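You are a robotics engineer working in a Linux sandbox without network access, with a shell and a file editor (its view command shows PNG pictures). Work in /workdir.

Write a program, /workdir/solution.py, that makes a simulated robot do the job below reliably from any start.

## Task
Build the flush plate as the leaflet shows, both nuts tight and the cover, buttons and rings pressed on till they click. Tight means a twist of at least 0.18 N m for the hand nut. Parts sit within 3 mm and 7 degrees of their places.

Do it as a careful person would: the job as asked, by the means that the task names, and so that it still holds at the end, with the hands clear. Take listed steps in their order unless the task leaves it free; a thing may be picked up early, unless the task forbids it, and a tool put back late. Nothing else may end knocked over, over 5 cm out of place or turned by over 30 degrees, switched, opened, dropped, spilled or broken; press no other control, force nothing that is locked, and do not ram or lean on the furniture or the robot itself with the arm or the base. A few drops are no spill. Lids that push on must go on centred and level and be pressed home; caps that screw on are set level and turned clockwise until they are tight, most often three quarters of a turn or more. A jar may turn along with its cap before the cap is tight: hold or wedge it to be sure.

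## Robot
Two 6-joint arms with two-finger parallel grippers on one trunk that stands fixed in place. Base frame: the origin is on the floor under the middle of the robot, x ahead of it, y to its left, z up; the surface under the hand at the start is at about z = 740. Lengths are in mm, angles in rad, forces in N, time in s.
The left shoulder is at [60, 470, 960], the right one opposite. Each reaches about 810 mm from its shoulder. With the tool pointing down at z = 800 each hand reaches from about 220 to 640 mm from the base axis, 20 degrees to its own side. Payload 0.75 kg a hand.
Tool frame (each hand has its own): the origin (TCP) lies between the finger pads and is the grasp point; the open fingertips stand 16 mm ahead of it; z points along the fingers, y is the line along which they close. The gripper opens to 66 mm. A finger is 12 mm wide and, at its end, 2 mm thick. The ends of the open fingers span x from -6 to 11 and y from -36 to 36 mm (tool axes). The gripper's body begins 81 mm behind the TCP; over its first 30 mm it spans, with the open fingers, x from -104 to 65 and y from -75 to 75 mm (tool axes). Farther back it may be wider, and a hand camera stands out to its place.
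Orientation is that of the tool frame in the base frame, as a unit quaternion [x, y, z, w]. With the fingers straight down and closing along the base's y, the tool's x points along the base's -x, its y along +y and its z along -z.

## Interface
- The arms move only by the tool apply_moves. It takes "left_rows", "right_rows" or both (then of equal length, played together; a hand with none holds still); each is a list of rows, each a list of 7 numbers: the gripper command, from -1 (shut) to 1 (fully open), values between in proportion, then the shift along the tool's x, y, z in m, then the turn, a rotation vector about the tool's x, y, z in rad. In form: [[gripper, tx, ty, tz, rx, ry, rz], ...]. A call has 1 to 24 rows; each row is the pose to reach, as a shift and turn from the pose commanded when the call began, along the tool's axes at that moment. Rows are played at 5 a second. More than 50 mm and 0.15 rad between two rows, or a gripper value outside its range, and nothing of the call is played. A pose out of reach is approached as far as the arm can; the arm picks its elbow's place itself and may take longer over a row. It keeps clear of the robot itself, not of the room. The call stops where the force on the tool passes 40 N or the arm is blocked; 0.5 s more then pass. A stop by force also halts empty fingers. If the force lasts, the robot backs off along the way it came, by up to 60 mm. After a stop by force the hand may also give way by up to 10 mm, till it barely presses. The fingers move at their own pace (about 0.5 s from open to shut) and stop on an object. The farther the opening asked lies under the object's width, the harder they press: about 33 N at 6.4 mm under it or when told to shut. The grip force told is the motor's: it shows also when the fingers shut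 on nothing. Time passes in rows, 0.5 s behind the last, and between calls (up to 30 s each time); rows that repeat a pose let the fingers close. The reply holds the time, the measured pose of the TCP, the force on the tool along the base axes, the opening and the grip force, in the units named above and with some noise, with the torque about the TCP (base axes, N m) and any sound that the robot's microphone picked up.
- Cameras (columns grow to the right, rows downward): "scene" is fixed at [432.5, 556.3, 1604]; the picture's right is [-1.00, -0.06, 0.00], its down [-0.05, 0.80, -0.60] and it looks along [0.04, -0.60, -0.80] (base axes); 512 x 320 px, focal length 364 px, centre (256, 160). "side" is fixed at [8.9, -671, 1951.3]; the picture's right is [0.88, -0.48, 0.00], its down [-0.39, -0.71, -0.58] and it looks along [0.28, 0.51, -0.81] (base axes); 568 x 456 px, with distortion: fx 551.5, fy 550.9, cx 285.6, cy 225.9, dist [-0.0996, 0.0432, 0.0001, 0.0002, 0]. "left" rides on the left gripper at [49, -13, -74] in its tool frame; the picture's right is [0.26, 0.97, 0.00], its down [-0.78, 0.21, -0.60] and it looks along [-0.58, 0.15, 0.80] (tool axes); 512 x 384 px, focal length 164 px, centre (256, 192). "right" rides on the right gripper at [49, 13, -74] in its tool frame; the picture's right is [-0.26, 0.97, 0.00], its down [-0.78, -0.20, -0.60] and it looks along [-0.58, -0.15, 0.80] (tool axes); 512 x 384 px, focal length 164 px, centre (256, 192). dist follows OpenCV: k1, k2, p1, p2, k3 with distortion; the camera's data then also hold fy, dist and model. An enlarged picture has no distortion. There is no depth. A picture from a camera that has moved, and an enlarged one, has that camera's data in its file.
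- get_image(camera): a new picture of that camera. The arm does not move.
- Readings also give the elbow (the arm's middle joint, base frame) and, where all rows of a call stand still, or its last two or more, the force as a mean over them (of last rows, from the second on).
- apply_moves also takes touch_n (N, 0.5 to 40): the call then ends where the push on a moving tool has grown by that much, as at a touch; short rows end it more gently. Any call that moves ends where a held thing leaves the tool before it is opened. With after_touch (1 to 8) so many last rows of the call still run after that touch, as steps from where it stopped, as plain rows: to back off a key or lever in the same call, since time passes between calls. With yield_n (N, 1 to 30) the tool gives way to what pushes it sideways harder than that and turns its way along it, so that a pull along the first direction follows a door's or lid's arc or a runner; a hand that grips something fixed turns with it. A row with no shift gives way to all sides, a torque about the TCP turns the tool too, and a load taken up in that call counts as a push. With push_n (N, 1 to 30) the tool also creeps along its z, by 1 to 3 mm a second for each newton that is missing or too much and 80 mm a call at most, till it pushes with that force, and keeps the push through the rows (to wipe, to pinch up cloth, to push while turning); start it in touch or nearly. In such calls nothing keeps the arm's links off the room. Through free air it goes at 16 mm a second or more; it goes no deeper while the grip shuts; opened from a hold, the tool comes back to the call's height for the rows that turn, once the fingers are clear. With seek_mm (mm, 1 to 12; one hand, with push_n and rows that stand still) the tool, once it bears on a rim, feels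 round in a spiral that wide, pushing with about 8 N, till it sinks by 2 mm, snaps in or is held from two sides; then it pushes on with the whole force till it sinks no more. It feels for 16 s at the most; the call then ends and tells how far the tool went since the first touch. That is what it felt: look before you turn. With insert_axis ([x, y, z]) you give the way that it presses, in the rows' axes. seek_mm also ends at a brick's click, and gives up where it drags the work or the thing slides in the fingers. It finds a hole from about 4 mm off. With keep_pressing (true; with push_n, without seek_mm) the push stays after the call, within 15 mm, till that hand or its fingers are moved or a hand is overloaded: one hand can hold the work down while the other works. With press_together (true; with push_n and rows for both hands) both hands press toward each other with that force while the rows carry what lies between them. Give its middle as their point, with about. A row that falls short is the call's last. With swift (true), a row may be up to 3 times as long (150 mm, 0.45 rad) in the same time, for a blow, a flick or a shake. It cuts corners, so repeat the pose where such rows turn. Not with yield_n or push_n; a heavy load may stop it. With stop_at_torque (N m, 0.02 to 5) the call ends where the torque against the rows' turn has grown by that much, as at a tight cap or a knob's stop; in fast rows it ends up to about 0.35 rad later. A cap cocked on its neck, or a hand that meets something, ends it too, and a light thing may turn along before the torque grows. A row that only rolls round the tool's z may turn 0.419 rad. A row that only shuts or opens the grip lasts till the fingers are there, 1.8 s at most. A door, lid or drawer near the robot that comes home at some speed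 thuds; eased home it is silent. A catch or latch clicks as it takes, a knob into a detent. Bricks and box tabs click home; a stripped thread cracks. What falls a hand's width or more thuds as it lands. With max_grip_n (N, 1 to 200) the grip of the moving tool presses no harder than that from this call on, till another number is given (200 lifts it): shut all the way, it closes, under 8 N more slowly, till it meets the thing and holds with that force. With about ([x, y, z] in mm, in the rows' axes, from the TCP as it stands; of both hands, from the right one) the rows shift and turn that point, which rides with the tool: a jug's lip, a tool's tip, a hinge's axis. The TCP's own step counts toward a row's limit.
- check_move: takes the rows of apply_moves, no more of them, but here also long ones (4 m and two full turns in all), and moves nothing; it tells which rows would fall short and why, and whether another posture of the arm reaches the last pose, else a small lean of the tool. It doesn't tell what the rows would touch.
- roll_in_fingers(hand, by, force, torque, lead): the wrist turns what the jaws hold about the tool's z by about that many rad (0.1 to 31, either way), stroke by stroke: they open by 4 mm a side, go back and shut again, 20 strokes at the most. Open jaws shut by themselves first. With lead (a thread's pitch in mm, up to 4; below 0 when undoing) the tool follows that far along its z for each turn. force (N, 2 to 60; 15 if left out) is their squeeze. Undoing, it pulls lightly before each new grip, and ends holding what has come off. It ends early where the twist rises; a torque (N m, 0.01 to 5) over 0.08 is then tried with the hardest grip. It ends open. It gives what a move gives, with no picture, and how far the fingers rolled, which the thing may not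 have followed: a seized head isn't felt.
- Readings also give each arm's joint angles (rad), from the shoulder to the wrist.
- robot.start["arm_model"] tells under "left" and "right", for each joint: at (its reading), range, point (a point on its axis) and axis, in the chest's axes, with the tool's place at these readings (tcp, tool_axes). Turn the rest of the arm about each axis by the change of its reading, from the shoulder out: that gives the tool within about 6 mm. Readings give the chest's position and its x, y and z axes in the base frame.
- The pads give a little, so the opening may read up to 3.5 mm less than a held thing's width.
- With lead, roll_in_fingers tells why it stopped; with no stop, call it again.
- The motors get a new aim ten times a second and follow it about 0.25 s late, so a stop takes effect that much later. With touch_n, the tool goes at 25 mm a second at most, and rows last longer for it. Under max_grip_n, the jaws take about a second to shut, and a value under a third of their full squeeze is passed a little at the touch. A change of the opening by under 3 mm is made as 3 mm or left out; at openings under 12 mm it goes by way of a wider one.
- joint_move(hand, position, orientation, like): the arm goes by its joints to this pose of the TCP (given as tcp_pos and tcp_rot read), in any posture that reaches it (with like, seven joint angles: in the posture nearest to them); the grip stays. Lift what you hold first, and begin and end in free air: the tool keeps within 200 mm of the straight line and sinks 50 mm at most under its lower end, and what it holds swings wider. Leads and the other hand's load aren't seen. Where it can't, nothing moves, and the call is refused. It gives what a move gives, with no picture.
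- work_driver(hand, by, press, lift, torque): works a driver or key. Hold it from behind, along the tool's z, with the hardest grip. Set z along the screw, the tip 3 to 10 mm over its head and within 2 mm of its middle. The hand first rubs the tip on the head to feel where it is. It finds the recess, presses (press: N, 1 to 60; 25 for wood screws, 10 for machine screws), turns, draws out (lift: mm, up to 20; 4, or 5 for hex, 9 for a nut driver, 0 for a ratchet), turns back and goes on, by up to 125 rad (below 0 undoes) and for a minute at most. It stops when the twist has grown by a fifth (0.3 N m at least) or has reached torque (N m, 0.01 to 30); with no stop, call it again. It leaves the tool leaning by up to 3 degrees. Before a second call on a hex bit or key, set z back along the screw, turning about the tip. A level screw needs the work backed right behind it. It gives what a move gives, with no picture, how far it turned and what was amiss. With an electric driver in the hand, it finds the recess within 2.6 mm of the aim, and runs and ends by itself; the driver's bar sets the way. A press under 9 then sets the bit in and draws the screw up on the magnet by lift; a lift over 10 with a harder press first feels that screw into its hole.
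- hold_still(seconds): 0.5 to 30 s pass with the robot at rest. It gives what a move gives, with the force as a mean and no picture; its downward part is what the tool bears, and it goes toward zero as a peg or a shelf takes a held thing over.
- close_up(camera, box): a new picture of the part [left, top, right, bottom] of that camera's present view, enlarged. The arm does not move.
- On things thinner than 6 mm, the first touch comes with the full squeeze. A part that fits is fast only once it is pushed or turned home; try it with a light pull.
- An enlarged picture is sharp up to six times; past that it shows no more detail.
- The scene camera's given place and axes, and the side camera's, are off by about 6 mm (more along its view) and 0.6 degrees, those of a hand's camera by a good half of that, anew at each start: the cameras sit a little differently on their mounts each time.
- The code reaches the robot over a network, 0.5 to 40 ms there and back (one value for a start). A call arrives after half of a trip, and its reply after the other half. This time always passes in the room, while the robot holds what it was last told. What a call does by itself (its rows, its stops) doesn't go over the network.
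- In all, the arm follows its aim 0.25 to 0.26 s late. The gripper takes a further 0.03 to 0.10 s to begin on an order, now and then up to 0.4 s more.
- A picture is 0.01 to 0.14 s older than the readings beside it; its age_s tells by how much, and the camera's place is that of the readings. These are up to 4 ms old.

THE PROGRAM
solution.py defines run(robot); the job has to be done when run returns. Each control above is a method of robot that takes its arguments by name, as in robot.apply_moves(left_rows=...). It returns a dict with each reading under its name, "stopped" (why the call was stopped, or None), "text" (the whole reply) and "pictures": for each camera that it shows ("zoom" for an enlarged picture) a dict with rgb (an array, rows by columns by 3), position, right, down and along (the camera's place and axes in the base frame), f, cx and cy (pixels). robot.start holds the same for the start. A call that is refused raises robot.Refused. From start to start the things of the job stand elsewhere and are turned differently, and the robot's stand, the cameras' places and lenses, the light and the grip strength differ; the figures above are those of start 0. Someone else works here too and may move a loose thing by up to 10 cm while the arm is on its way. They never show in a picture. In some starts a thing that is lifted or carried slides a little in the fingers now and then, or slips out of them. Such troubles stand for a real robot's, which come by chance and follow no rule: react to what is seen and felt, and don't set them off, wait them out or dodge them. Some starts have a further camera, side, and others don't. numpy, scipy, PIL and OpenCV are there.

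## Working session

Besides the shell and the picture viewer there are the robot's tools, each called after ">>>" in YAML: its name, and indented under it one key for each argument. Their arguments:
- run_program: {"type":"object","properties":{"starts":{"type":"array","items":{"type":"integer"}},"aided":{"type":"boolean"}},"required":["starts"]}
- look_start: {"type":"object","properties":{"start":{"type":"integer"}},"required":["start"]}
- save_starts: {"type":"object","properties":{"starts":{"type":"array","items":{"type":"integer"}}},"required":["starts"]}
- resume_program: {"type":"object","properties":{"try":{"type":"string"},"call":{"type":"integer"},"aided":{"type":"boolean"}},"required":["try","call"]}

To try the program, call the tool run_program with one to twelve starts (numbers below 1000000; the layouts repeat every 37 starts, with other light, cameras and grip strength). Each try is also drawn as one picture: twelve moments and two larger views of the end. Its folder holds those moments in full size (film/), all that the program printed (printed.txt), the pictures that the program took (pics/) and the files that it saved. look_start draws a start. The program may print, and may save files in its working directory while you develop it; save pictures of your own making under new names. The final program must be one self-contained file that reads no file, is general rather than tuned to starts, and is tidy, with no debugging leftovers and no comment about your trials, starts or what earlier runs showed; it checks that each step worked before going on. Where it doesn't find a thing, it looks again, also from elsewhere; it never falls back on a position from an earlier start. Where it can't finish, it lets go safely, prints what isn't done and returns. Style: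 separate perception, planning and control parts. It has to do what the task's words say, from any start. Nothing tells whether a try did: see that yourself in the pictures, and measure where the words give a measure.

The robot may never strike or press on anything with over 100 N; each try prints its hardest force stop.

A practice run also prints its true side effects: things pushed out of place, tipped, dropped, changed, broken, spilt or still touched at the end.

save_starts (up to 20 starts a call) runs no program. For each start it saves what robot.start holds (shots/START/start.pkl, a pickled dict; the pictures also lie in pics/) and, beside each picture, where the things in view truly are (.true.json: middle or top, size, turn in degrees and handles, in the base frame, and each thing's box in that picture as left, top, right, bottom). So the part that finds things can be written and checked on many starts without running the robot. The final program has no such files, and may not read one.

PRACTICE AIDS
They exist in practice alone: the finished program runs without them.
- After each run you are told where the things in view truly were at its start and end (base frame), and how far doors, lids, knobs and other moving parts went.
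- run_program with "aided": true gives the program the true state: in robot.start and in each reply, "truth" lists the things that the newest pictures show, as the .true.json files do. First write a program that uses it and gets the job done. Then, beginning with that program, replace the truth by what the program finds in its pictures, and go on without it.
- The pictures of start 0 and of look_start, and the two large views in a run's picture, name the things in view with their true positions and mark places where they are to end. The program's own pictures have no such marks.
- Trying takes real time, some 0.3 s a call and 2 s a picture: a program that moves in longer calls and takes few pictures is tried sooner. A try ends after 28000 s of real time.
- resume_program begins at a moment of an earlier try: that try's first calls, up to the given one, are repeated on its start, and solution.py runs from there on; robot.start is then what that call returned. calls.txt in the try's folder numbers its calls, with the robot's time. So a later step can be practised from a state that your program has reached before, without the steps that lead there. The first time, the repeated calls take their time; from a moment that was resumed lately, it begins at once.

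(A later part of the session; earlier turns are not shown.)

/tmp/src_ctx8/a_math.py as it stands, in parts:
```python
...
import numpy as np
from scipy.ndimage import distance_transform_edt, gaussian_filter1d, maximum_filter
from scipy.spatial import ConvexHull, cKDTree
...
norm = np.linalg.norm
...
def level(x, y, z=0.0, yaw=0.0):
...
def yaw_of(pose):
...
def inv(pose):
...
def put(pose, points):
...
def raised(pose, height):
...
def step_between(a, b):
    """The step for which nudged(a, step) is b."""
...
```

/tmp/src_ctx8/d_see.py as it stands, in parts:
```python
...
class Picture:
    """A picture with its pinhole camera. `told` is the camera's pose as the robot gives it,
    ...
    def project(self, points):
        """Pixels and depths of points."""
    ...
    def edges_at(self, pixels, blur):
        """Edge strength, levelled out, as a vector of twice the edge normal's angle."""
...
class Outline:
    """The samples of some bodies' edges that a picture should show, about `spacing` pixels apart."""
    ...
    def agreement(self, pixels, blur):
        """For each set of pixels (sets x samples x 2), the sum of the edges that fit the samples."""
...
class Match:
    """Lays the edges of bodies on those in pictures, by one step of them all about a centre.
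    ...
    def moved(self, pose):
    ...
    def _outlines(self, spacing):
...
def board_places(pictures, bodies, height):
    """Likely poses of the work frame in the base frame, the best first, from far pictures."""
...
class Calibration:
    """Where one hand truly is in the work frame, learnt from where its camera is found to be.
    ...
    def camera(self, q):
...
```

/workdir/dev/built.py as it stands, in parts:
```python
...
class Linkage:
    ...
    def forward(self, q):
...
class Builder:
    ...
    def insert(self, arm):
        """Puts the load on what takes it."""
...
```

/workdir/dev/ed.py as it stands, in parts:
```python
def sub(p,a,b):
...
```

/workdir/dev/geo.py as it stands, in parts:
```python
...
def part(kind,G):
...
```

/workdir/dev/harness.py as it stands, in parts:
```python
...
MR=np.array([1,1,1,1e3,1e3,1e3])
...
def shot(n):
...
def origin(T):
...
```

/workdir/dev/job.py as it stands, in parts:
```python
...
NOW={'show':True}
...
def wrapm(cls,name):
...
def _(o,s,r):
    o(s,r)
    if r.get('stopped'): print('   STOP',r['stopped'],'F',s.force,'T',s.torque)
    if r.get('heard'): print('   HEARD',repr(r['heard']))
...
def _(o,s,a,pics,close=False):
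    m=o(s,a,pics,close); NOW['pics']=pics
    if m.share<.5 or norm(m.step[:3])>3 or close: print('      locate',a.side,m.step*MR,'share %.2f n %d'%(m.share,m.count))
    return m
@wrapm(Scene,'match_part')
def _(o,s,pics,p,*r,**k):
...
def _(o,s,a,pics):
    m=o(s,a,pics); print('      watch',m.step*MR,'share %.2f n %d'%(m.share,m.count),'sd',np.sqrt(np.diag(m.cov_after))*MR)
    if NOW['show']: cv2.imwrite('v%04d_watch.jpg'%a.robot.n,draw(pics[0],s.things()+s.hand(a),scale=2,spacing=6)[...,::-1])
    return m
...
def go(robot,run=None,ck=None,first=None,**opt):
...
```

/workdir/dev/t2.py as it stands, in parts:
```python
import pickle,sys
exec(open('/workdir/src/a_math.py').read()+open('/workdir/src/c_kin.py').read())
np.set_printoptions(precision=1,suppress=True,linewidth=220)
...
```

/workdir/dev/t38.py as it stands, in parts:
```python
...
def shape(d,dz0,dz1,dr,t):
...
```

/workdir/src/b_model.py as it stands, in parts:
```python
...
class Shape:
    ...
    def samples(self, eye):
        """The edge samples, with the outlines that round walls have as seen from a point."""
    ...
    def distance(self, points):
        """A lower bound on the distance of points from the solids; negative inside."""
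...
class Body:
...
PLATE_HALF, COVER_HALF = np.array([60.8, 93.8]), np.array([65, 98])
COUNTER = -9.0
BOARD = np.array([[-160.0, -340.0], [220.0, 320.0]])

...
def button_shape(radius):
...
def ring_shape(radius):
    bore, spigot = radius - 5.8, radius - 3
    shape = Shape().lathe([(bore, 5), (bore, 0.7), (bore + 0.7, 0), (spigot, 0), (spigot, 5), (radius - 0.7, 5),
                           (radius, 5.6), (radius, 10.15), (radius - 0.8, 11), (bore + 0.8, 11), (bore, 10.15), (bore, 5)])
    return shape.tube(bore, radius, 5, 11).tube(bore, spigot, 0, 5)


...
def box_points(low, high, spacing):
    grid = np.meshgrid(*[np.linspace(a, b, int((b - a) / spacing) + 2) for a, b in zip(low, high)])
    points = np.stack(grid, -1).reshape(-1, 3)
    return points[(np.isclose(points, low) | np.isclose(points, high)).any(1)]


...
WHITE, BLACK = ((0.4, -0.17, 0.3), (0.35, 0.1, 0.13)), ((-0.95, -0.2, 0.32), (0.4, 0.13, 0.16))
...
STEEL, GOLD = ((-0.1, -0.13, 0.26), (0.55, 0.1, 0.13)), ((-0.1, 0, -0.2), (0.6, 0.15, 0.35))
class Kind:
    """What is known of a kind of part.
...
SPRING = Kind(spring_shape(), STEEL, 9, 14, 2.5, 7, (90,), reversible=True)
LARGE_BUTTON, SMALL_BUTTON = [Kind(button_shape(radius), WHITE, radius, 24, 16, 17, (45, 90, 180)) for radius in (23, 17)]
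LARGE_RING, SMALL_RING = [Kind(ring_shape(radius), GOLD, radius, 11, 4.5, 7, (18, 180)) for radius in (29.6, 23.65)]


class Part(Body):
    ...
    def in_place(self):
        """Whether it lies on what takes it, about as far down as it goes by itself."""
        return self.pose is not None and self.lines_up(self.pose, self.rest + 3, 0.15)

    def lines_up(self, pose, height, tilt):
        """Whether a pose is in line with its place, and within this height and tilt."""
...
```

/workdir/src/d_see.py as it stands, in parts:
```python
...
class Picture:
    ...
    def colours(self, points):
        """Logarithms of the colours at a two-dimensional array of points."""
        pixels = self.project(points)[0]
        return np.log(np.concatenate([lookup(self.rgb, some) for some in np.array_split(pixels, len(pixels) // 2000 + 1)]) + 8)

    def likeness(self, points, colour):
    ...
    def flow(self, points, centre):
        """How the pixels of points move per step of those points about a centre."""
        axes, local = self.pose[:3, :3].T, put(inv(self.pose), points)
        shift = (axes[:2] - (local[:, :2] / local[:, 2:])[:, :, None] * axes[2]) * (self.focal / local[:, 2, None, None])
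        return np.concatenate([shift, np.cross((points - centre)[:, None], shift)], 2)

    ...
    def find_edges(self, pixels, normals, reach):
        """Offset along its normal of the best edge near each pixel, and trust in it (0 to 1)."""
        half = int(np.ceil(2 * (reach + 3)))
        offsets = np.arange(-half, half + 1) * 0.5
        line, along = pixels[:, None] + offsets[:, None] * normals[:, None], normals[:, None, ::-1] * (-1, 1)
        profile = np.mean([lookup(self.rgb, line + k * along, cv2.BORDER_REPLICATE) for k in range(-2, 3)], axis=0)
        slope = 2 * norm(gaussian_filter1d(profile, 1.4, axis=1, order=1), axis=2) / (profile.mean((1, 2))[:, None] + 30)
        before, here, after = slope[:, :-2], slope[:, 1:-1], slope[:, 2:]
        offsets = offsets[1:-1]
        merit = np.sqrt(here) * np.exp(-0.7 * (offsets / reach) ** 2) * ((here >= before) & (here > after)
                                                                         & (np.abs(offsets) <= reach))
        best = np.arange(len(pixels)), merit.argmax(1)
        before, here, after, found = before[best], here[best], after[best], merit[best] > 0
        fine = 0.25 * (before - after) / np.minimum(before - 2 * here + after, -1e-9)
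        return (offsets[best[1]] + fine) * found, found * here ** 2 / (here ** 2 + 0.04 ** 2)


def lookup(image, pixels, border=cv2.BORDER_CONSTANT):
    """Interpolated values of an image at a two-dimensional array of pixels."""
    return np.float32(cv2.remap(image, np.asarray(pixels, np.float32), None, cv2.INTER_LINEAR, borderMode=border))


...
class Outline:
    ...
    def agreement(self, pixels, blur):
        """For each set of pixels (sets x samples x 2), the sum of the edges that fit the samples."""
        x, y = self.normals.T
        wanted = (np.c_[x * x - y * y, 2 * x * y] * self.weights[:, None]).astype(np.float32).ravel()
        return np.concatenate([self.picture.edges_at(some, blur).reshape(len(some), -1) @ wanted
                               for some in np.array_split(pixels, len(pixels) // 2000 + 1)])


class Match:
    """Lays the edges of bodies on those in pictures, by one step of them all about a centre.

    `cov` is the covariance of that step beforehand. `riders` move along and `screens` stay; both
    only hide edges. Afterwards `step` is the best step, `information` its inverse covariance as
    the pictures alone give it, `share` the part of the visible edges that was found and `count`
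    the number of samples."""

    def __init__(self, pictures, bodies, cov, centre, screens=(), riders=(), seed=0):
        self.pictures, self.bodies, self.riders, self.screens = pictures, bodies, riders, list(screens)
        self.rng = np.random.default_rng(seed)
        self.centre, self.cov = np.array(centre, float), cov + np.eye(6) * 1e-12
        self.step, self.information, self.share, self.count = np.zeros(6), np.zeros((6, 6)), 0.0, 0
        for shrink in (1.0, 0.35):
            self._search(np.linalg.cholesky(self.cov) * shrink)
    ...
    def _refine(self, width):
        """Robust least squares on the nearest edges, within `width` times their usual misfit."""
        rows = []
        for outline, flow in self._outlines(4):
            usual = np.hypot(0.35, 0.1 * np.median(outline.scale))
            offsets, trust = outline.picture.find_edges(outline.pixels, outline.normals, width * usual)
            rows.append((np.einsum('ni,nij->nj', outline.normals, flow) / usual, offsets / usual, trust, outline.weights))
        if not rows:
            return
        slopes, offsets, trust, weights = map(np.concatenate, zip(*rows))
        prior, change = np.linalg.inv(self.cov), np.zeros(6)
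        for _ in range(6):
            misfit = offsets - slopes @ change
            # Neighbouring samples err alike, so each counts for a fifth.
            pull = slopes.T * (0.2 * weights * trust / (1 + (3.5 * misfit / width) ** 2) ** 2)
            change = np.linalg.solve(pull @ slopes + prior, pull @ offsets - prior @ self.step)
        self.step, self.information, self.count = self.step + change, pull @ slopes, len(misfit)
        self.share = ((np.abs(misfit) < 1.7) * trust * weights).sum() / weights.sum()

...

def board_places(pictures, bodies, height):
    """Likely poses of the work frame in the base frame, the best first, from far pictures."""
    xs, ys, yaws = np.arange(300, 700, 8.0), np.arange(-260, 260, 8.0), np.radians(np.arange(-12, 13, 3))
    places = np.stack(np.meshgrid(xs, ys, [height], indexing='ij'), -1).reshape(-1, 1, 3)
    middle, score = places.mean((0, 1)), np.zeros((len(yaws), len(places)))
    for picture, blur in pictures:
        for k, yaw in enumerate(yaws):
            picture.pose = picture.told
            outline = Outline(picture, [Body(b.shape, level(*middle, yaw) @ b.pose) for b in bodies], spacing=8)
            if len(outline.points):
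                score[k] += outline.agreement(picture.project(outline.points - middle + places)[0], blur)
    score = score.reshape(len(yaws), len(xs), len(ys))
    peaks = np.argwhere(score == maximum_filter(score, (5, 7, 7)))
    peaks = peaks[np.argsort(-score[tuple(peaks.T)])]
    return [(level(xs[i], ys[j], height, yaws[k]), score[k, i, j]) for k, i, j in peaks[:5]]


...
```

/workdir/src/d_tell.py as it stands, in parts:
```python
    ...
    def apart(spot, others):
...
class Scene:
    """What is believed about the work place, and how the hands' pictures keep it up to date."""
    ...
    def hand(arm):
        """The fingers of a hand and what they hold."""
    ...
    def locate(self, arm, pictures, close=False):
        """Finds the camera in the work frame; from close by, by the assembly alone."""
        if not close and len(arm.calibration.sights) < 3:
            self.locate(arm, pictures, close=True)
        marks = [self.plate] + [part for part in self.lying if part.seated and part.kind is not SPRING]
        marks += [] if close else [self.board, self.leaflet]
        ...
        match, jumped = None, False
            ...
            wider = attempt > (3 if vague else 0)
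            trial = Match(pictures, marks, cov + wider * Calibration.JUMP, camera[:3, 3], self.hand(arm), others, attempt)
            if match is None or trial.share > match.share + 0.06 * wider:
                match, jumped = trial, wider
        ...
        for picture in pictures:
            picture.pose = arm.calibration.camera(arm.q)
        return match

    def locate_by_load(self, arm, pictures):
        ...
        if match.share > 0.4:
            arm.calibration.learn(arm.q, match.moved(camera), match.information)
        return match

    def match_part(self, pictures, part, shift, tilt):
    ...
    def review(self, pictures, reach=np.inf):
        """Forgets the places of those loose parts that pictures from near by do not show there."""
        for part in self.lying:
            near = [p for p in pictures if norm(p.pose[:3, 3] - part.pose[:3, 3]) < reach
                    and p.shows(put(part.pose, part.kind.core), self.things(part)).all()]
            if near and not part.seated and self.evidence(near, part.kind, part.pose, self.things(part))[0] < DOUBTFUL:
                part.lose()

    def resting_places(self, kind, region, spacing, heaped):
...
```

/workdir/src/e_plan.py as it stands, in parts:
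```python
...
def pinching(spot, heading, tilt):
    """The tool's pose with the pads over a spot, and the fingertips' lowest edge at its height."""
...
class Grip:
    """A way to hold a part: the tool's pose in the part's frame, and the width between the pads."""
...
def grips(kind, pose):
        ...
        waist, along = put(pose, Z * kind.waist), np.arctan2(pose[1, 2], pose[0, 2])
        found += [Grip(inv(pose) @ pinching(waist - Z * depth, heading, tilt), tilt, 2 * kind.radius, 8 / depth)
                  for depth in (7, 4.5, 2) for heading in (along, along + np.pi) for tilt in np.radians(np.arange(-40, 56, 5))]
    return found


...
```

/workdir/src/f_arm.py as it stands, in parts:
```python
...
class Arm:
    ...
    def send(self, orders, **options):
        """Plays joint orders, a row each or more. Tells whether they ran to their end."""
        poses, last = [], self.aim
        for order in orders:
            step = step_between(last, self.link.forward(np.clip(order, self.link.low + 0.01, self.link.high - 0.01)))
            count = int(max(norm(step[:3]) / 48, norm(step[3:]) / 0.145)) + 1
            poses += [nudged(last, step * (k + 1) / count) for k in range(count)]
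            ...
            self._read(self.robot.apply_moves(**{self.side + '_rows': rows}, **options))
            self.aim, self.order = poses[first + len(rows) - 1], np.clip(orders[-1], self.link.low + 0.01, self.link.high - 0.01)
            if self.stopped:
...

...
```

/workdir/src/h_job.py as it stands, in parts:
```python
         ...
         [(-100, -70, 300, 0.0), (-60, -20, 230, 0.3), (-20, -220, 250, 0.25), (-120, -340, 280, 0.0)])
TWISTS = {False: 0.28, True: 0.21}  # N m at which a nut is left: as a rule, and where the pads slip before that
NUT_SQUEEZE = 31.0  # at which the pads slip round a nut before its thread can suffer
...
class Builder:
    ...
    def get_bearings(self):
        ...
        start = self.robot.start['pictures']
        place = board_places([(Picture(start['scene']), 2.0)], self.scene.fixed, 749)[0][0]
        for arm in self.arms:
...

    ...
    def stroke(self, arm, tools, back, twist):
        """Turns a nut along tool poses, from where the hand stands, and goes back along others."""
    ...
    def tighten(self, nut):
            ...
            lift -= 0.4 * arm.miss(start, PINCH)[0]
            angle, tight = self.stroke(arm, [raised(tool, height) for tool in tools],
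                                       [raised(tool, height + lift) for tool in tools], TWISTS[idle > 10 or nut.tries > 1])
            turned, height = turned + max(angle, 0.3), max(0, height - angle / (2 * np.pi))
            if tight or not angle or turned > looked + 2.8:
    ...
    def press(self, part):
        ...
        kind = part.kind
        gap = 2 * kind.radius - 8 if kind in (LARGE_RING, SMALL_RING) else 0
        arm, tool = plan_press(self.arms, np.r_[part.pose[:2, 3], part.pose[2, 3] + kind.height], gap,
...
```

```bash
cd /workdir; for d in runs/041_* runs/043_*; do echo $d; sed -n '/FIT large trim ring/,$p' $d/o.txt | grep -E "held|  part|PRESS|Trying|HEARD" | awk '/PRESS/{print p2; print p1} {p2=p1;p1=$0}' | cut -c1-200; done
```

```text
runs/041_start39
[1043]   held [ 0.02  0.04  0.04  3.13 -4.82  0.01] share 0.83 n 760 at [-0.4  42.13 43.23] axis [0.77 3.51] gap 57.8
[1047]   part large trim ring [ 0.57 -0.34 -0.02 24.36 48.47  0.  ] share 0.58 n 756 [ 0.31 41.79 41.98]
[1089]   held [-0.08 -0.01 -0.08 -0.67 15.78  0.21] share 0.91 n 681 at [ -0.11 -41.95  42.72] axis [12.74 25.64] gap 45.2
[1093]   part small trim ring [ 0.34  0.55 -0.61 -2.84  4.69  0.  ] share 0.88 n 611 [  0.32 -41.46  41.39]
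runs/041_start42
[666]   held [-0.02  0.06  0.09  2.93  7.37 -0.01] share 0.88 n 924 at [-0.31 42.04 42.97] axis [2.86 5.05] gap 57.1
[670]   part large trim ring [ 0.52 -0.62 -1.01 23.73 13.3   0.  ] share 0.57 n 667 [ 0.45 41.51 40.99]
[713]   held [ 0.03  0.   -0.02 -0.42  1.87  0.15] share 0.90 n 625 at [  0.39 -41.32  43.38] axis [8.12 2.47] gap 45.2
[717]   part small trim ring [ 0.61  0.67 -0.46 -3.12  1.12  0.  ] share 0.87 n 599 [  0.61 -41.35  41.54]
runs/041_start43
runs/041_start44
[758]   held [ 0.09 -0.03 -0.16  0.47  3.77 -0.39] share 0.93 n 494 at [-0.25 42.18 42.61] axis [ 6.11 -4.2 ] gap 57.7
[762]   part large trim ring [ 0.05 -0.1   0.09  1.07  1.66  0.  ] share 0.88 n 603 [ 0.04 41.91 42.09]
[820]   held [-0.05  0.02 -0.08 -0.09 21.1   0.04] share 0.91 n 641 at [  0.69 -41.47  42.7 ] axis [11.4  14.31] gap 45.8
[824]   part small trim ring [ 0.57  0.24 -0.37  0.56  0.61  0.  ] share 0.85 n 616 [  0.56 -41.76  41.63]
runs/041_start45
[796]   held [-0.02  0.    0.08  0.25  1.95  0.  ] share 0.88 n 1111 at [ 1.14 42.82 45.54] axis [ 4.09 -6.22] gap 57.9
[800]   part large trim ring [ 0.11 -0.17  0.49 49.19 46.82 -0.  ] share 0.56 n 721 [-0.15 42.1  42.51]
[866]   held [ 0.05  0.   -0.11  0.34  4.19 -0.21] share 0.95 n 580 at [ -0.06 -41.92  43.31] axis [ 6.9  14.54] gap 45.1
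[870]   part small trim ring [ 0.46  0.71 -0.46 -3.66  3.19 -0.  ] share 0.83 n 556 [  0.44 -41.31  41.54]
runs/041_start46
[2204]   held [ 0.07 -0.01  0.05 -1.18  2.36  0.41] share 0.83 n 589 at [ 0.09 41.83 42.37] axis [ 14.52 -15.22] gap 57.5
[2208]   part large trim ring [ 0.51 -0.4  -0.26  4.94  3.51 -0.  ] share 0.80 n 658 [ 0.49 41.63 41.74]
[2252]   held [-0.02 -0.01  0.05 -0.36  1.34  0.04] share 0.92 n 799 at [ -0.06 -42.36  42.99] axis [8.66 0.94] gap 45.6
[2256]   part small trim ring [ 0.18 -0.19 -0.09 -1.87  5.21 -0.  ] share 0.84 n 643 [  0.15 -42.2   41.91]
runs/041_start47
[953]   held [-0.   -0.01  0.03 -1.11  5.58  0.19] share 0.86 n 629 at [-0.21 42.46 42.58] axis [ 3.45 -3.01] gap 57.8
[957]   part large trim ring [ 0.94 -0.29 -0.27 31.79 41.63 -0.  ] share 0.56 n 708 [ 0.71 41.88 41.74]
[1012]   held [-0.08 -0.01 -0.02 -3.29 22.37  1.02] share 0.92 n 574 at [ -0.03 -41.98  42.52] axis [26.82 19.8 ] gap 45.4
[1016]   part small trim ring [ 0.22  0.23 -0.19 -1.36  0.86 -0.  ] share 0.88 n 625 [  0.22 -41.78  41.81]
runs/041_start51
[1176]   held [ 0.08 -0.03 -0.12  1.09  4.2  -0.66] share 0.93 n 657 at [ 0.85 41.61 43.95] axis [ 4.4  -7.33] gap 57.6
[1180]   part large trim ring [-0.22 -0.05 -0.15  2.94  0.63  0.  ] share 0.78 n 636 [-0.22 41.97 41.85]
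[1227]   held [ 0.    0.   -0.04 -0.42  1.66  0.3 ] share 0.81 n 769 at [ -0.28 -42.66  45.53] axis [12.45 -0.57] gap 45.2
[1231]   part small trim ring [ 0.98  0.14 -0.52 -1.91  4.06 -0.  ] share 0.88 n 582 [  0.96 -41.87  41.48]
runs/043_start50
[819]   held [ 0.02 -0.   -0.04  0.2   1.36 -0.07] share 0.92 n 695 at [-0.02 41.5  44.41] axis [ 5.38 -4.4 ] gap 57.0
[823]   part large trim ring [ 0.26 -0.12  0.21  1.53  0.47  0.  ] share 0.84 n 854 [ 0.26 41.89 42.21]
[872]   held [-0.1   0.04 -0.02  4.13 38.61 -3.16] share 0.95 n 519 at [  0.21 -41.9   42.92] axis [27.76 29.76] gap 45.4
[876]   part small trim ring [ 0.54  0.2  -0.44 -0.61  1.89 -0.  ] share 0.88 n 576 [  0.53 -41.8   41.56]
[896]   part small trim ring [-0.41 -0.39  0.33  1.24 -0.91 -0.  ] share 0.88 n 602 [  0.12 -42.19  41.89]
Trying again: the small trim ring did not click home.
runs/043_start52
[925]   held [ 0.03 -0.03 -0.01  0.29  2.71 -0.05] share 0.88 n 805 at [-0.62 43.94 45.97] axis [0.51 0.95] gap 57.0
[929]   part large trim ring [-0.83  1.63  1.99 77.61 71.77 -0.  ] share 0.86 n 772 [-1.23 44.06 44.02]
[974]   held [ 0.03 -0.01 -0.01 -0.49  0.82  0.18] share 0.86 n 813 at [ 0.44 41.31 45.63] axis [ 8.79 -4.22] gap 57.9
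[978]   part large trim ring [0.37 0.23 0.1  2.42 0.64 0.  ] share 0.82 n 658 [ 0.37 42.25 42.1 ]
[1043]   held [-0.01 -0.02  0.05 -0.34 -1.07  0.19] share 0.86 n 807 at [  0.32 -40.41  45.22] axis [ 0.42 -4.46] gap 45.3
[1047]   part small trim ring [ 0.25  0.04 -0.06 -2.27  3.32  0.  ] share 0.88 n 606 [  0.23 -41.98  41.94]
runs/043_start58
[1041]   held [-0.05  0.01  0.06  4.01 44.94 -0.52] share 0.92 n 803 at [-0.24 42.5  43.76] axis [ 36.01 -22.09] gap 57.6
[1045]   part large trim ring [-0.28  0.27  0.09  4.42  3.14 -0.  ] share 0.85 n 719 [-0.3  42.3  42.09]
[1096]   held [-0.    0.01  0.02  0.28  0.38 -0.08] share 0.91 n 897 at [  1.1  -42.33  45.11] axis [ 2.25 16.48] gap 45.6
[1100]   part small trim ring [ 0.51  0.3  -0.53 -1.84  5.73 -0.  ] share 0.87 n 632 [  0.48 -41.71  41.47]
runs/043_start60
[782]   held [-0.02  0.01  0.1   0.36  3.36 -0.03] share 0.91 n 671 at [-0.37 42.23 42.22] axis [15.93 -6.99] gap 57.6
[786]   part large trim ring [ 0.03  0.03 -0.07  3.04  3.13  0.  ] share 0.80 n 728 [ 0.01 42.05 41.93]
[831]   held [-0.11  0.01 -0.07  0.99 -2.53 -0.16] share 0.93 n 749 at [  0.72 -41.54  41.95] axis [1.68 3.45] gap 45.4
[835]   part small trim ring [ 0.59  0.43 -0.25 -2.67  3.33 -0.  ] share 0.85 n 666 [  0.57 -41.58  41.75]
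runs/043_start74
[737]   held [ 0.01  0.01 -0.03 -0.63  3.54  0.23] share 0.87 n 764 at [-0.92 43.65 45.93] axis [ 16.69 -18.3 ] gap 57.0
[741]   part large trim ring [-0.04 -0.36 -0.26  1.24 -1.57  0.  ] share 0.84 n 658 [-0.03 41.64 41.74]
[860]   held [ 0.01 -0.01 -0.02 -1.52  4.13  0.13] share 0.93 n 800 at [ -0.02 -42.33  45.39] axis [-0.57  4.63] gap 45.8
[864]   part small trim ring [ 0.32  0.45 -0.   -0.92  3.56 -0.  ] share 0.82 n 687 [  0.3  -41.55  42.  ]
runs/043_start80
[678]   held [-0.   -0.01  0.06 -0.24  4.59  0.04] share 0.88 n 660 at [-0.06 42.52 42.3 ] axis [1.67 0.48] gap 57.9
[682]   part large trim ring [ 0.03  0.46 -0.14  4.17  2.32 -0.  ] share 0.82 n 730 [ 0.01 42.48 41.86]
[728]   held [ 0.   -0.01  0.   -0.94  0.69  0.23] share 0.88 n 590 at [ -0.04 -42.2   41.85] axis [7.8  2.58] gap 45.8
[732]   part small trim ring [ 0.08 -0.09 -0.33 -0.86  3.84 -0.  ] share 0.87 n 637 [  0.06 -42.1   41.67]
runs/043_start84
[738]   held [-0.01  0.   -0.03 -0.38  6.61  0.09] share 0.90 n 758 at [-0.45 42.89 45.28] axis [ 15.14 -15.97] gap 57.0
[742]   part large trim ring [ 0.44 -0.13 -0.12  0.37  3.62  0.  ] share 0.82 n 705 [ 0.42 41.87 41.88]
[789]   held [ 0.02  0.   -0.04 -0.06  2.15  0.01] share 0.92 n 850 at [ -0.51 -42.66  45.52] axis [13.4   9.33] gap 45.4
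[793]   part small trim ring [ 0.37  0.18 -0.21 -2.63  2.52  0.  ] share 0.86 n 629 [  0.36 -41.83  41.79]
runs/043_start88
[721]   held [ 0.1  -0.01 -0.08 -0.32 -6.11  0.19] share 0.91 n 587 at [ 0.22 41.66 42.58] axis [2.24 6.16] gap 57.6
[725]   part large trim ring [ 0.04 -0.39 -0.2   1.79  0.09  0.  ] share 0.86 n 630 [ 0.04 41.62 41.8 ]
[769]   held [ 0.06  0.01 -0.09 -0.37  0.79  0.26] share 0.94 n 516 at [  0.15 -41.6   42.  ] axis [ 9.6  -1.79] gap 45.2
[773]   part small trim ring [ 0.17  0.53 -0.57 -1.47  1.65  0.  ] share 0.90 n 572 [  0.16 -41.48  41.43]
```

```bash
cd /workdir; cp -r src /tmp/src_ctx9; cat dev/ed.py; awk 'length>120{print FILENAME":"FNR": "length}' src/*.py; python -m pyflakes dev/built.py 2>&1 | head; python -m pycodestyle --version; grep -n "squeeze\b\|\.torque\|\.count\b\|cov_after\|\.told\b\|\.blank" src/*.py | cut -c1-150
```

```text
def sub(p,a,b):
    p='/workdir/'+p; s=open(p).read(); assert s.count(a)==1,(p,a,s.count(a)); open(p,'w').write(s.replace(a,b))
src/b_model.py:249: 123
src/b_model.py:364: 122
src/d_see.py:38: 127
src/d_see.py:48: 121
src/d_see.py:70: 121
src/d_see.py:178: 122
src/d_tell.py:68: 122
src/d_tell.py:179: 125
src/e_plan.py:35: 127
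src/f_arm.py:62: 129
src/h_job.py:353: 123
python3.13: No module named pyflakes
src/d_see.py:13:        self.told = frame(data['position'], left @ right)
src/d_see.py:14:        self.pose = self.told
src/d_see.py:140:        self.step, self.information, self.share, self.count = np.zeros(6), np.zeros((6, 6)), 0.0, 0
src/d_see.py:188:        self.step, self.information, self.count = self.step + change, pull @ slopes, len(misfit)
src/d_see.py:192:    def cov_after(self):
src/d_see.py:203:            picture.pose = picture.told
src/f_arm.py:29:        self.blank = Picture(start['pictures'][side])
src/f_arm.py:30:        self.told_mount = inv(self.aim) @ self.blank.told
src/f_arm.py:38:        self.told = frame(reply[side + '_tcp_pos'], Rotation.from_quat(reply[side + '_tcp_rot']).as_matrix())
src/f_arm.py:39:        self.q = self.link.fuse(self.told, reply[side + '_joint angles'])
src/f_arm.py:40:        self.force, self.torque = np.array(reply[side + '_force']), np.array(reply[side + '_ft_torque'])
src/f_arm.py:41:        self.gap, self.squeeze = reply[side + '_finger_gap'], reply[side + '_grip_force']
src/f_arm.py:64:                self.aim, self.order, self.slack = self.told, self.q, self.SAG
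src/f_arm.py:166:        wide = self.blank
src/f_arm.py:175:        whole, half = self.snap().rgb, self.blank.size // 2
src/f_arm.py:188:        self.q = self.link.inverse(picture.told @ inv(self.told_mount))
src/h_job.py:100:                                          match.cov_after + spread(0.1, 0.001))
python3.13: No module named pycodestyle
```

```bash
cd /workdir; cat dev/harness.py; cat dev/summ.py
```

```text
"""dev harness: logging, checkpoints, resume"""
import sys,pickle,os,time,io,json,glob
sys.path.insert(0,'/workdir/dev')
import built
from built import *
from sheet import sheet
np.set_printoptions(precision=2,suppress=True,linewidth=200)
MR=np.array([1,1,1,1e3,1e3,1e3])
KINDS={n:v for n,v in vars(built).items() if isinstance(v,Kind)}
class Log:
    def __init__(s,robot,first=0):
        s._r=robot; s.start=robot.start; s.Refused=robot.Refused; s.calls=[('start',{},robot.start,None)]; s.first=first; s.tag=None; s.truth={}; s._t(robot.start)
    def _t(s,r):
        if r.get('truth'): s.last_truth=r['truth']
    @property
    def n(s): return s.first+len(s.calls)-1
    def __getattr__(s,k):
        f=getattr(s._r,k)
        def g(**kw):
            r=f(**kw); s._t(r); c=dict(r)
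            if c.get('pictures'):
                c['pictures']={n:dict(p,rgb=cv2.imencode('.jpg',p['rgb'],[1,97])[1]) for n,p in c['pictures'].items()}
            s.calls.append((k,kw,c,s.tag)); return r
        return g
    def save(s): pickle.dump((s.first,s.calls),open('log.pkl','wb'))
def load_log(run):
    first,calls=pickle.load(open((glob.glob('/workdir/runs/%s/log.pkl'%run) or glob.glob('/workdir/runs/%s*/log.pkl'%run))[0],'rb'))
    for c in calls[1:]:
        for p in (c[2].get('pictures') or {}).values(): p['rgb']=cv2.imdecode(p['rgb'],1)
    return first,calls
def dump(job,name):
    ids={id(v):('kind',n) for n,v in KINDS.items()}; ids.update({id(v.shape):('shape',n) for n,v in KINDS.items()}); ids[id(job.robot)]=('robot','')
    class P(pickle.Pickler):
        def persistent_id(s,o): return ids.get(id(o))
    P(open('ck_%04d_%s.pkl'%(job.robot.n,name.replace(' ','_')),'wb')).dump(job)
def restore(robot,run,name):
    f=sorted(glob.glob('/workdir/runs/%s/ck_*%s*.pkl'%(run,name)) or glob.glob('/workdir/runs/%s*/ck_*%s*.pkl'%(run,name)))[-1]; R=Log(robot,int(f.split('ck_')[1][:4])) if robot else None
    class U(pickle.Unpickler):
        def persistent_load(s,i): return R if i[0]=='robot' else KINDS[i[1]] if i[0]=='kind' else KINDS[i[1]].shape
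    job=U(open(f,'rb')).load()
    for p in job.scene.parts: p.__dict__.setdefault('secured',False); p.__dict__.setdefault('sought_at',[])
    return job
def draw(pic,bodies,screens=(),scale=2,spacing=4,im=None,col=(0,255,0)):
    if im is None: im=cv2.resize(pic.rgb.clip(0,255).astype(np.uint8),None,fx=scale,fy=scale,interpolation=cv2.INTER_CUBIC)
    o=Outline(pic,bodies,screens,spacing)
    for p,w in zip(o.pixels,o.weights):
        cv2.circle(im,tuple(int(round(x*16)) for x in ((p+.5)*scale-.5)),int(7*scale),col if w>.9 else (255,0,255),-1,cv2.LINE_AA,4)
    return im
def shot(n):
    s=pickle.load(open('/workdir/shots/%d/start.pkl'%n,'rb')); T=list({(t['name'],tuple(t['centre'])):t for f in glob.glob('/workdir/shots/%d/pics/*.true.json'%n) for t in json.load(open(f))['things']}.values())
    return s,T
def origin(T):
    for name,d in (('back plate',(0,0)),('flush plate board',(30,-10))):
        for t in T:
            if t['name']==name: return np.array([t['centre'][0]-d[0],t['centre'][1]-d[1],749.])
TRUTH={'far hand nut':'hand nut','near hand nut':'hand nut','spring on the red rod':'return spring','spring on the blue rod':'return spring'}
"""summary of dev runs: python dev/summ.py 036"""
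import sys,glob,re
for d in sorted(glob.glob('/workdir/runs/%s*'%sys.argv[1])):
    try: L=open(d+'/o.txt').read().split('\n')
    except Exception: continue
    out=[]; last=None; nuts=[]; rubs=0; cur=None; strokes=0
    for l in L:
        m=re.match(r'\s+truth (far|near) hand nut .*yaw (\S+) tilt (\S+) \[\s*(\S+)',l)
        if m:
            last=(float(m[2]),m[4])
            if cur is not None: cur[1]=last
        if 'TIGHTEN' in l: cur=[last,last,0,[]]; nuts.append(cur)
        if 'FIT' in l: cur=None
        if cur and 'stroke' in l:
            cur[2]+=1
            if 'True' in l: cur[3].append(l.split()[2]+'/'+l.split('Tz')[1].split()[0])
        rubs+='rub' in l
    takes=[re.match(r'.*TAKE (.*) (left|right) tilt (\S+).*cost (\S+)',l) for l in L if 'TAKE' in l]
    print(d.split('/')[-1],'built' if any('is built' in l for l in L) else 'FAILED','takes',len(takes),'maxcost',max([float(t[4]) for t in takes] or [0]),'rubs',rubs,
      'nuts',['%.0fdeg z%s n%d %s'%((a[0]-b[0])%360,b[1],n,' '.join(t)) for a,b,n,t in nuts if a],'cpu',[l.split('cpu')[1].split()[0] for l in L if 'cpu' in l][-1:])
    for l in L:
        if any(k in l for k in ('Trying','Not done','While','Error')) or ('HEARD' in l and "'snap'" not in l) or ('STOP' in l and 'torque grew' not in l and 'left the tool' not in l): print('     ',l[:130])
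```

```bash
cd /workdir/dev; cat > /tmp/e1.py <<'EOF'
from ed import sub
# rings: only pressed when they lie level in their hole
sub('src/b_model.py','''        """Whether it lies on what takes it, about as far down as it goes by itself."""
        return self.pose is not None and self.lines_up(self.pose, self.rest + 3, 0.15)
''','''        """Whether it lies on what takes it, about as far down as it goes by itself."""
        proud, tilt = (1.6, 0.08) if self.kind in RINGS else (3, 0.15)
        return self.pose is not None and self.lines_up(self.pose, self.rest + proud, tilt)
''')
sub('src/b_model.py','''LARGE_BUTTON, SMALL_BUTTON = [Kind(button_shape(radius), WHITE, radius, 24, 16, 17, (45, 90, 180)) for radius in (23, 17)]
LARGE_RING, SMALL_RING = [Kind(ring_shape(radius), GOLD, radius, 11, 4.5, 7, (18, 180)) for radius in (29.6, 23.65)]
''','''BUTTONS = [Kind(button_shape(radius), WHITE, radius, 24, 16, 17, (45, 90, 180)) for radius in (23, 17)]
RINGS = [Kind(ring_shape(radius), GOLD, radius, 11, 4.5, 7, (18, 180)) for radius in (29.6, 23.65)]
(LARGE_BUTTON, SMALL_BUTTON), (LARGE_RING, SMALL_RING) = BUTTONS, RINGS
''')
sub('src/h_job.py',"kind in (LARGE_RING, SMALL_RING) else 0","kind in RINGS else 0")
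sub('src/b_model.py','''                           (radius, 5.6), (radius, 10.15), (radius - 0.8, 11), (bore + 0.8, 11), (bore, 10.15), (bore, 5)])
''','''                           (radius, 5.6), (radius, 10.15), (radius - 0.8, 11), (bore + 0.8, 11), (bore, 10.15),
                           (bore, 5)])
''')
sub('src/b_model.py','''    grid = np.meshgrid(*[np.linspace(a, b, int((b - a) / spacing) + 2) for a, b in zip(low, high)])
    points = np.stack(grid, -1).reshape(-1, 3)
''','''    """Points on the faces of a box, at most a spacing apart."""
    axes = [np.linspace(a, b, int((b - a) / spacing) + 2) for a, b in zip(low, high)]
    points = np.stack(np.meshgrid(*axes), -1).reshape(-1, 3)
''')
sub('src/d_see.py','''        pixels = self.project(points)[0]
        return np.log(np.concatenate([lookup(self.rgb, some) for some in np.array_split(pixels, len(pixels) // 2000 + 1)]) + 8)
''','''        return np.log(np.concatenate([lookup(self.rgb, some) for some in batches(self.project(points)[0])]) + 8)
''')
sub('src/d_see.py','''        return np.concatenate([self.picture.edges_at(some, blur).reshape(len(some), -1) @ wanted
                               for some in np.array_split(pixels, len(pixels) // 2000 + 1)])
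''','''        return np.concatenate([self.picture.edges_at(some, blur).reshape(len(some), -1) @ wanted
                               for some in batches(pixels)])
''')
sub('src/d_see.py','''def lookup(image''','''def batches(rows):
    return np.array_split(rows, len(rows) // 2000 + 1)


def lookup(image''')
sub('src/d_see.py','''        shift = (axes[:2] - (local[:, :2] / local[:, 2:])[:, :, None] * axes[2]) * (self.focal / local[:, 2, None, None])
''','''        slant, scale = local[:, :2, None] / local[:, 2, None, None], self.focal / local[:, 2, None, None]
        shift = (axes[:2] - slant * axes[2]) * scale
''')
sub('src/d_see.py','''        slope = 2 * norm(gaussian_filter1d(profile, 1.4, axis=1, order=1), axis=2) / (profile.mean((1, 2))[:, None] + 30)
''','''        brightness = profile.mean((1, 2))[:, None] + 30
        slope = 2 * norm(gaussian_filter1d(profile, 1.4, axis=1, order=1), axis=2) / brightness
''')
sub('src/d_see.py','''            rows.append((np.einsum('ni,nij->nj', outline.normals, flow) / usual, offsets / usual, trust, outline.weights))
''','''            slopes = np.einsum('ni,nij->nj', outline.normals, flow)
            rows.append((slopes / usual, offsets / usual, trust, outline.weights))
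''')
sub('src/d_see.py','''    the pictures alone give it, `share` the part of the visible edges that was found and `count`
    the number of samples."""''','''    the pictures alone give it, and `share` the part of the visible edges that was found."""''')
sub('src/d_see.py',"self.step, self.information, self.share, self.count = np.zeros(6), np.zeros((6, 6)), 0.0, 0","self.step, self.information, self.share = np.zeros(6), np.zeros((6, 6)), 0.0")
sub('src/d_see.py',"self.step, self.information, self.count = self.step + change, pull @ slopes, len(misfit)","self.step, self.information = self.step + change, pull @ slopes")
sub('src/d_see.py','''def board_places(pictures, bodies, height):
    """Likely poses of the work frame in the base frame, the best first, from far pictures."""
    xs, ys, yaws = np.arange(300, 700, 8.0), np.arange(-260, 260, 8.0), np.radians(np.arange(-12, 13, 3))
    places = np.stack(np.meshgrid(xs, ys, [height], indexing='ij'), -1).reshape(-1, 1, 3)
    middle, score = places.mean((0, 1)), np.zeros((len(yaws), len(places)))
    for picture, blur in pictures:
        for k, yaw in enumerate(yaws):
            picture.pose = picture.told
            outline = Outline(picture, [Body(b.shape, level(*middle, yaw) @ b.pose) for b in bodies], spacing=8)
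            if len(outline.points):
                score[k] += outline.agreement(picture.project(outline.points - middle + places)[0], blur)
    score = score.reshape(len(yaws), len(xs), len(ys))
    peaks = np.argwhere(score == maximum_filter(score, (5, 7, 7)))
    peaks = peaks[np.argsort(-score[tuple(peaks.T)])]
    return [(level(xs[i], ys[j], height, yaws[k]), score[k, i, j]) for k, i, j in peaks[:5]]
''','''def find_board(picture, bodies):
    """The rough pose of the work frame in the base frame, from a far picture."""
    xs, ys, yaws = np.arange(300, 700, 8.0), np.arange(-260, 260, 8.0), np.radians(np.arange(-12, 13, 3))
    places = np.stack(np.meshgrid(xs, ys, [BOARD_HEIGHT], indexing='ij'), -1).reshape(-1, 1, 3)
    middle, score = places.mean((0, 1)), np.zeros((len(yaws), len(places)))
    for row, yaw in zip(score, yaws):
        outline = Outline(picture, [Body(b.shape, level(*middle, yaw) @ b.pose) for b in bodies], spacing=8)
        if len(outline.points):
            row[:] = outline.agreement(picture.project(outline.points - middle + places)[0], 2.0)
    k, n = np.unravel_index(score.argmax(), score.shape)
    return level(*places[n, 0], yaws[k])
''')
sub('src/a_math.py',"distance_transform_edt, gaussian_filter1d, maximum_filter","distance_transform_edt, gaussian_filter1d")
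sub('src/b_model.py',"COUNTER = -9.0\n","COUNTER, BOARD_HEIGHT = -9.0, 749.0  # the counter's top, and the board's height over the floor\n")
sub('src/h_job.py',"board_places([(Picture(start['scene']), 2.0)], self.scene.fixed, 749)[0][0]","find_board(Picture(start['scene']), self.scene.fixed)")
sub('src/d_tell.py','''            trial = Match(pictures, marks, cov + wider * Calibration.JUMP, camera[:3, 3], self.hand(arm), others, attempt)
''','''            doubt = cov + wider * Calibration.JUMP
            trial = Match(pictures, marks, doubt, camera[:3, 3], self.hand(arm), others, attempt)
''')
sub('src/d_tell.py','''            picture.pose = arm.calibration.camera(arm.q)
        return match
''','''            picture.pose = arm.calibration.camera(arm.q)
''')
sub('src/d_tell.py','''match.moved(camera), match.information)
        return match
''','''match.moved(camera), match.information)
''')
sub('src/d_tell.py','''        for part in self.lying:
            if not part.seated:
                local = put(inv(part.pose), places + kind.middle)
                inside = norm(local[:, :2], axis=1) < part.kind.radius if part.kind.round else part.shape.distance(local) < 0
                places = places[~inside]
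''','''        for part in (part for part in self.lying if not part.seated):
            local = put(inv(part.pose), places + kind.middle)
            away = norm(local[:, :2], axis=1) - part.kind.radius if part.kind.round else part.shape.distance(local)
            places = places[away >= 0]
''')
sub('src/e_plan.py','''        found += [Grip(inv(pose) @ pinching(waist - Z * depth, heading, tilt), tilt, 2 * kind.radius, 8 / depth)
                  for depth in (7, 4.5, 2) for heading in (along, along + np.pi) for tilt in np.radians(np.arange(-40, 56, 5))]
''','''        found += [Grip(inv(pose) @ pinching(waist - Z * depth, heading, tilt), tilt, 2 * kind.radius, 8 / depth)
                  for depth in (7, 4.5, 2) for heading in (along, along + np.pi)
                  for tilt in np.radians(np.arange(-40, 56, 5))]
''')
sub('src/f_arm.py','''        poses, last = [], self.aim
        for order in orders:
            step = step_between(last, self.link.forward(np.clip(order, self.link.low + 0.01, self.link.high - 0.01)))
''','''        orders = np.clip(orders, self.link.low + 0.01, self.link.high - 0.01)
        poses, last = [], self.aim
        for order in orders:
            step = step_between(last, self.link.forward(order))
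''')
sub('src/f_arm.py',"self.aim, self.order = poses[first + len(rows) - 1], np.clip(orders[-1], self.link.low + 0.01, self.link.high - 0.01)","self.aim, self.order = poses[first + len(rows) - 1], orders[-1]")
sub('src/f_arm.py','''        self.force, self.torque = np.array(reply[side + '_force']), np.array(reply[side + '_ft_torque'])
        self.gap, self.squeeze = reply[side + '_finger_gap'], reply[side + '_grip_force']
''','''        self.force, self.gap = np.array(reply[side + '_force']), reply[side + '_finger_gap']
''')
sub('src/h_job.py','''            angle, tight = self.stroke(arm, [raised(tool, height) for tool in tools],
                                       [raised(tool, height + lift) for tool in tools], TWISTS[idle > 10 or nut.tries > 1])
''','''            there, back = [[raised(tool, height + extra) for tool in tools] for extra in (0, lift)]
            angle, tight = self.stroke(arm, there, back, LEAST_TWIST if idle > 10 or nut.tries > 1 else TWIST)
''')
sub('src/h_job.py',"TWISTS = {False: 0.28, True: 0.21}  # N m","TWIST, LEAST_TWIST = 0.28, 0.21  # N m")
# dev wrappers
sub('dev/job.py',"'F',s.force,'T',s.torque)","'F',s.force,'T',r[s.side+'_ft_torque'])")
sub('dev/job.py','''    m=o(s,a,pics,close); NOW['pics']=pics
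    if m.share<.5 or norm(m.step[:3])>3 or close: print('      locate',a.side,m.step*MR,'share %.2f n %d'%(m.share,m.count))
    return m
''','''    MS.clear(); o(s,a,pics,close); NOW['pics']=pics; m=max(MS,key=lambda m:m.share)
    if m.share<.5 or norm(m.step[:3])>3 or close: print('      locate',a.side,m.step*MR,'share %.2f n %d'%(m.share,m.count),'tries',len(MS))
    MS.clear()
MS=[]
@wrapm(Match,'__init__')
def _(o,s,*a,**k):
    o(s,*a,**k); MS.append(s); del MS[:-12]
Match.count=property(lambda s:sum(len(o.points) for o,_ in s._outlines(4)))
''')
sub('dev/job.py',"m=o(s,a,pics); print('      watch'","o(s,a,pics); m=MS[-1]; print('      watch'")
EOF
PYTHONPATH=$PYTHONPATH:. python /tmp/e1.py && cd .. && python dev/build.py && awk 'length>120{print FILENAME":"FNR": "length}' src/*.py; cd dev; cat > /tmp/t.py <<'EOF'
from job import *
import os
for n in sorted(map(int,os.listdir('/workdir/shots'))):
    s,T=shot(n); p=find_board(Picture(s['pictures']['scene']),Scene().fixed); o=origin(T)
    print(n,(p[:3,3]-o).round(),round(np.degrees(yaw_of(p))),end=' | ')
EOF
PYTHONPATH=$PYTHONPATH:. python /tmp/t.py
```

```text
0 [ 4. -1.  0.] 0 | Traceback (most recent call last):
  File "/tmp/t.py", line 5, in <module>
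    print(n,(p[:3,3]-o).round(),round(np.degrees(yaw_of(p))),end=' | ')
             ~~~~~~~^~
TypeError: unsupported operand type(s) for -: 'float' and 'NoneType'
```

```bash
cd /workdir/dev; sed -i 's/o=origin(T)/o=origin(T); o=np.zeros(3) if o is None else o/' /tmp/t.py; PYTHONPATH=$PYTHONPATH:. python /tmp/t.py; echo; cat > /workdir/solution.py <<'EOF'
import sys,os; sys.path.insert(0,'/workdir/dev')
from job import *
def run(robot):
    n=int(os.getcwd().split('start')[-1])
    drops={}.get(n,{})
    go(robot,drops=drops)
EOF
cp /workdir/solution.py /workdir/dev/stub.py
```

```text
0 [ 4. -1.  0.] 0 | 1 [492.  60. 749.] 0 | 2 [ 6. 19.  0.] 0 | 3 [ 6. -7.  0.] 0 | 4 [-6.  3.  0.] 0 | 5 [-12.   3.   0.] 0 | 6 [4. 5. 0.] 0 | 7 [16. -1.  0.] 0 | 8 [-18.  -7.   0.] 0 | 9 [-4.  7.  0.] 0 | 10 [ -4. -11.   0.] 0 | 11 [-2. -5.  0.] 0 | 12 [2. 1. 0.] 0 | 13 [ 2. -5.  0.] 0 | 14 [ 8. 13.  0.] 0 | 15 [-20. -11.   0.] 0 | 16 [ 2. -7.  0.] 0 | 17 [ 4. -1.  0.] 0 | 18 [-28.  -3.   0.] 0 | 19 [-2. 19.  0.] 0 | 20 [-6. -7.  0.] 0 | 21 [-2. 13.  0.] 0 | 22 [ 2. -3.  0.] 0 | 23 [-2. -3.  0.] 0 | 
```

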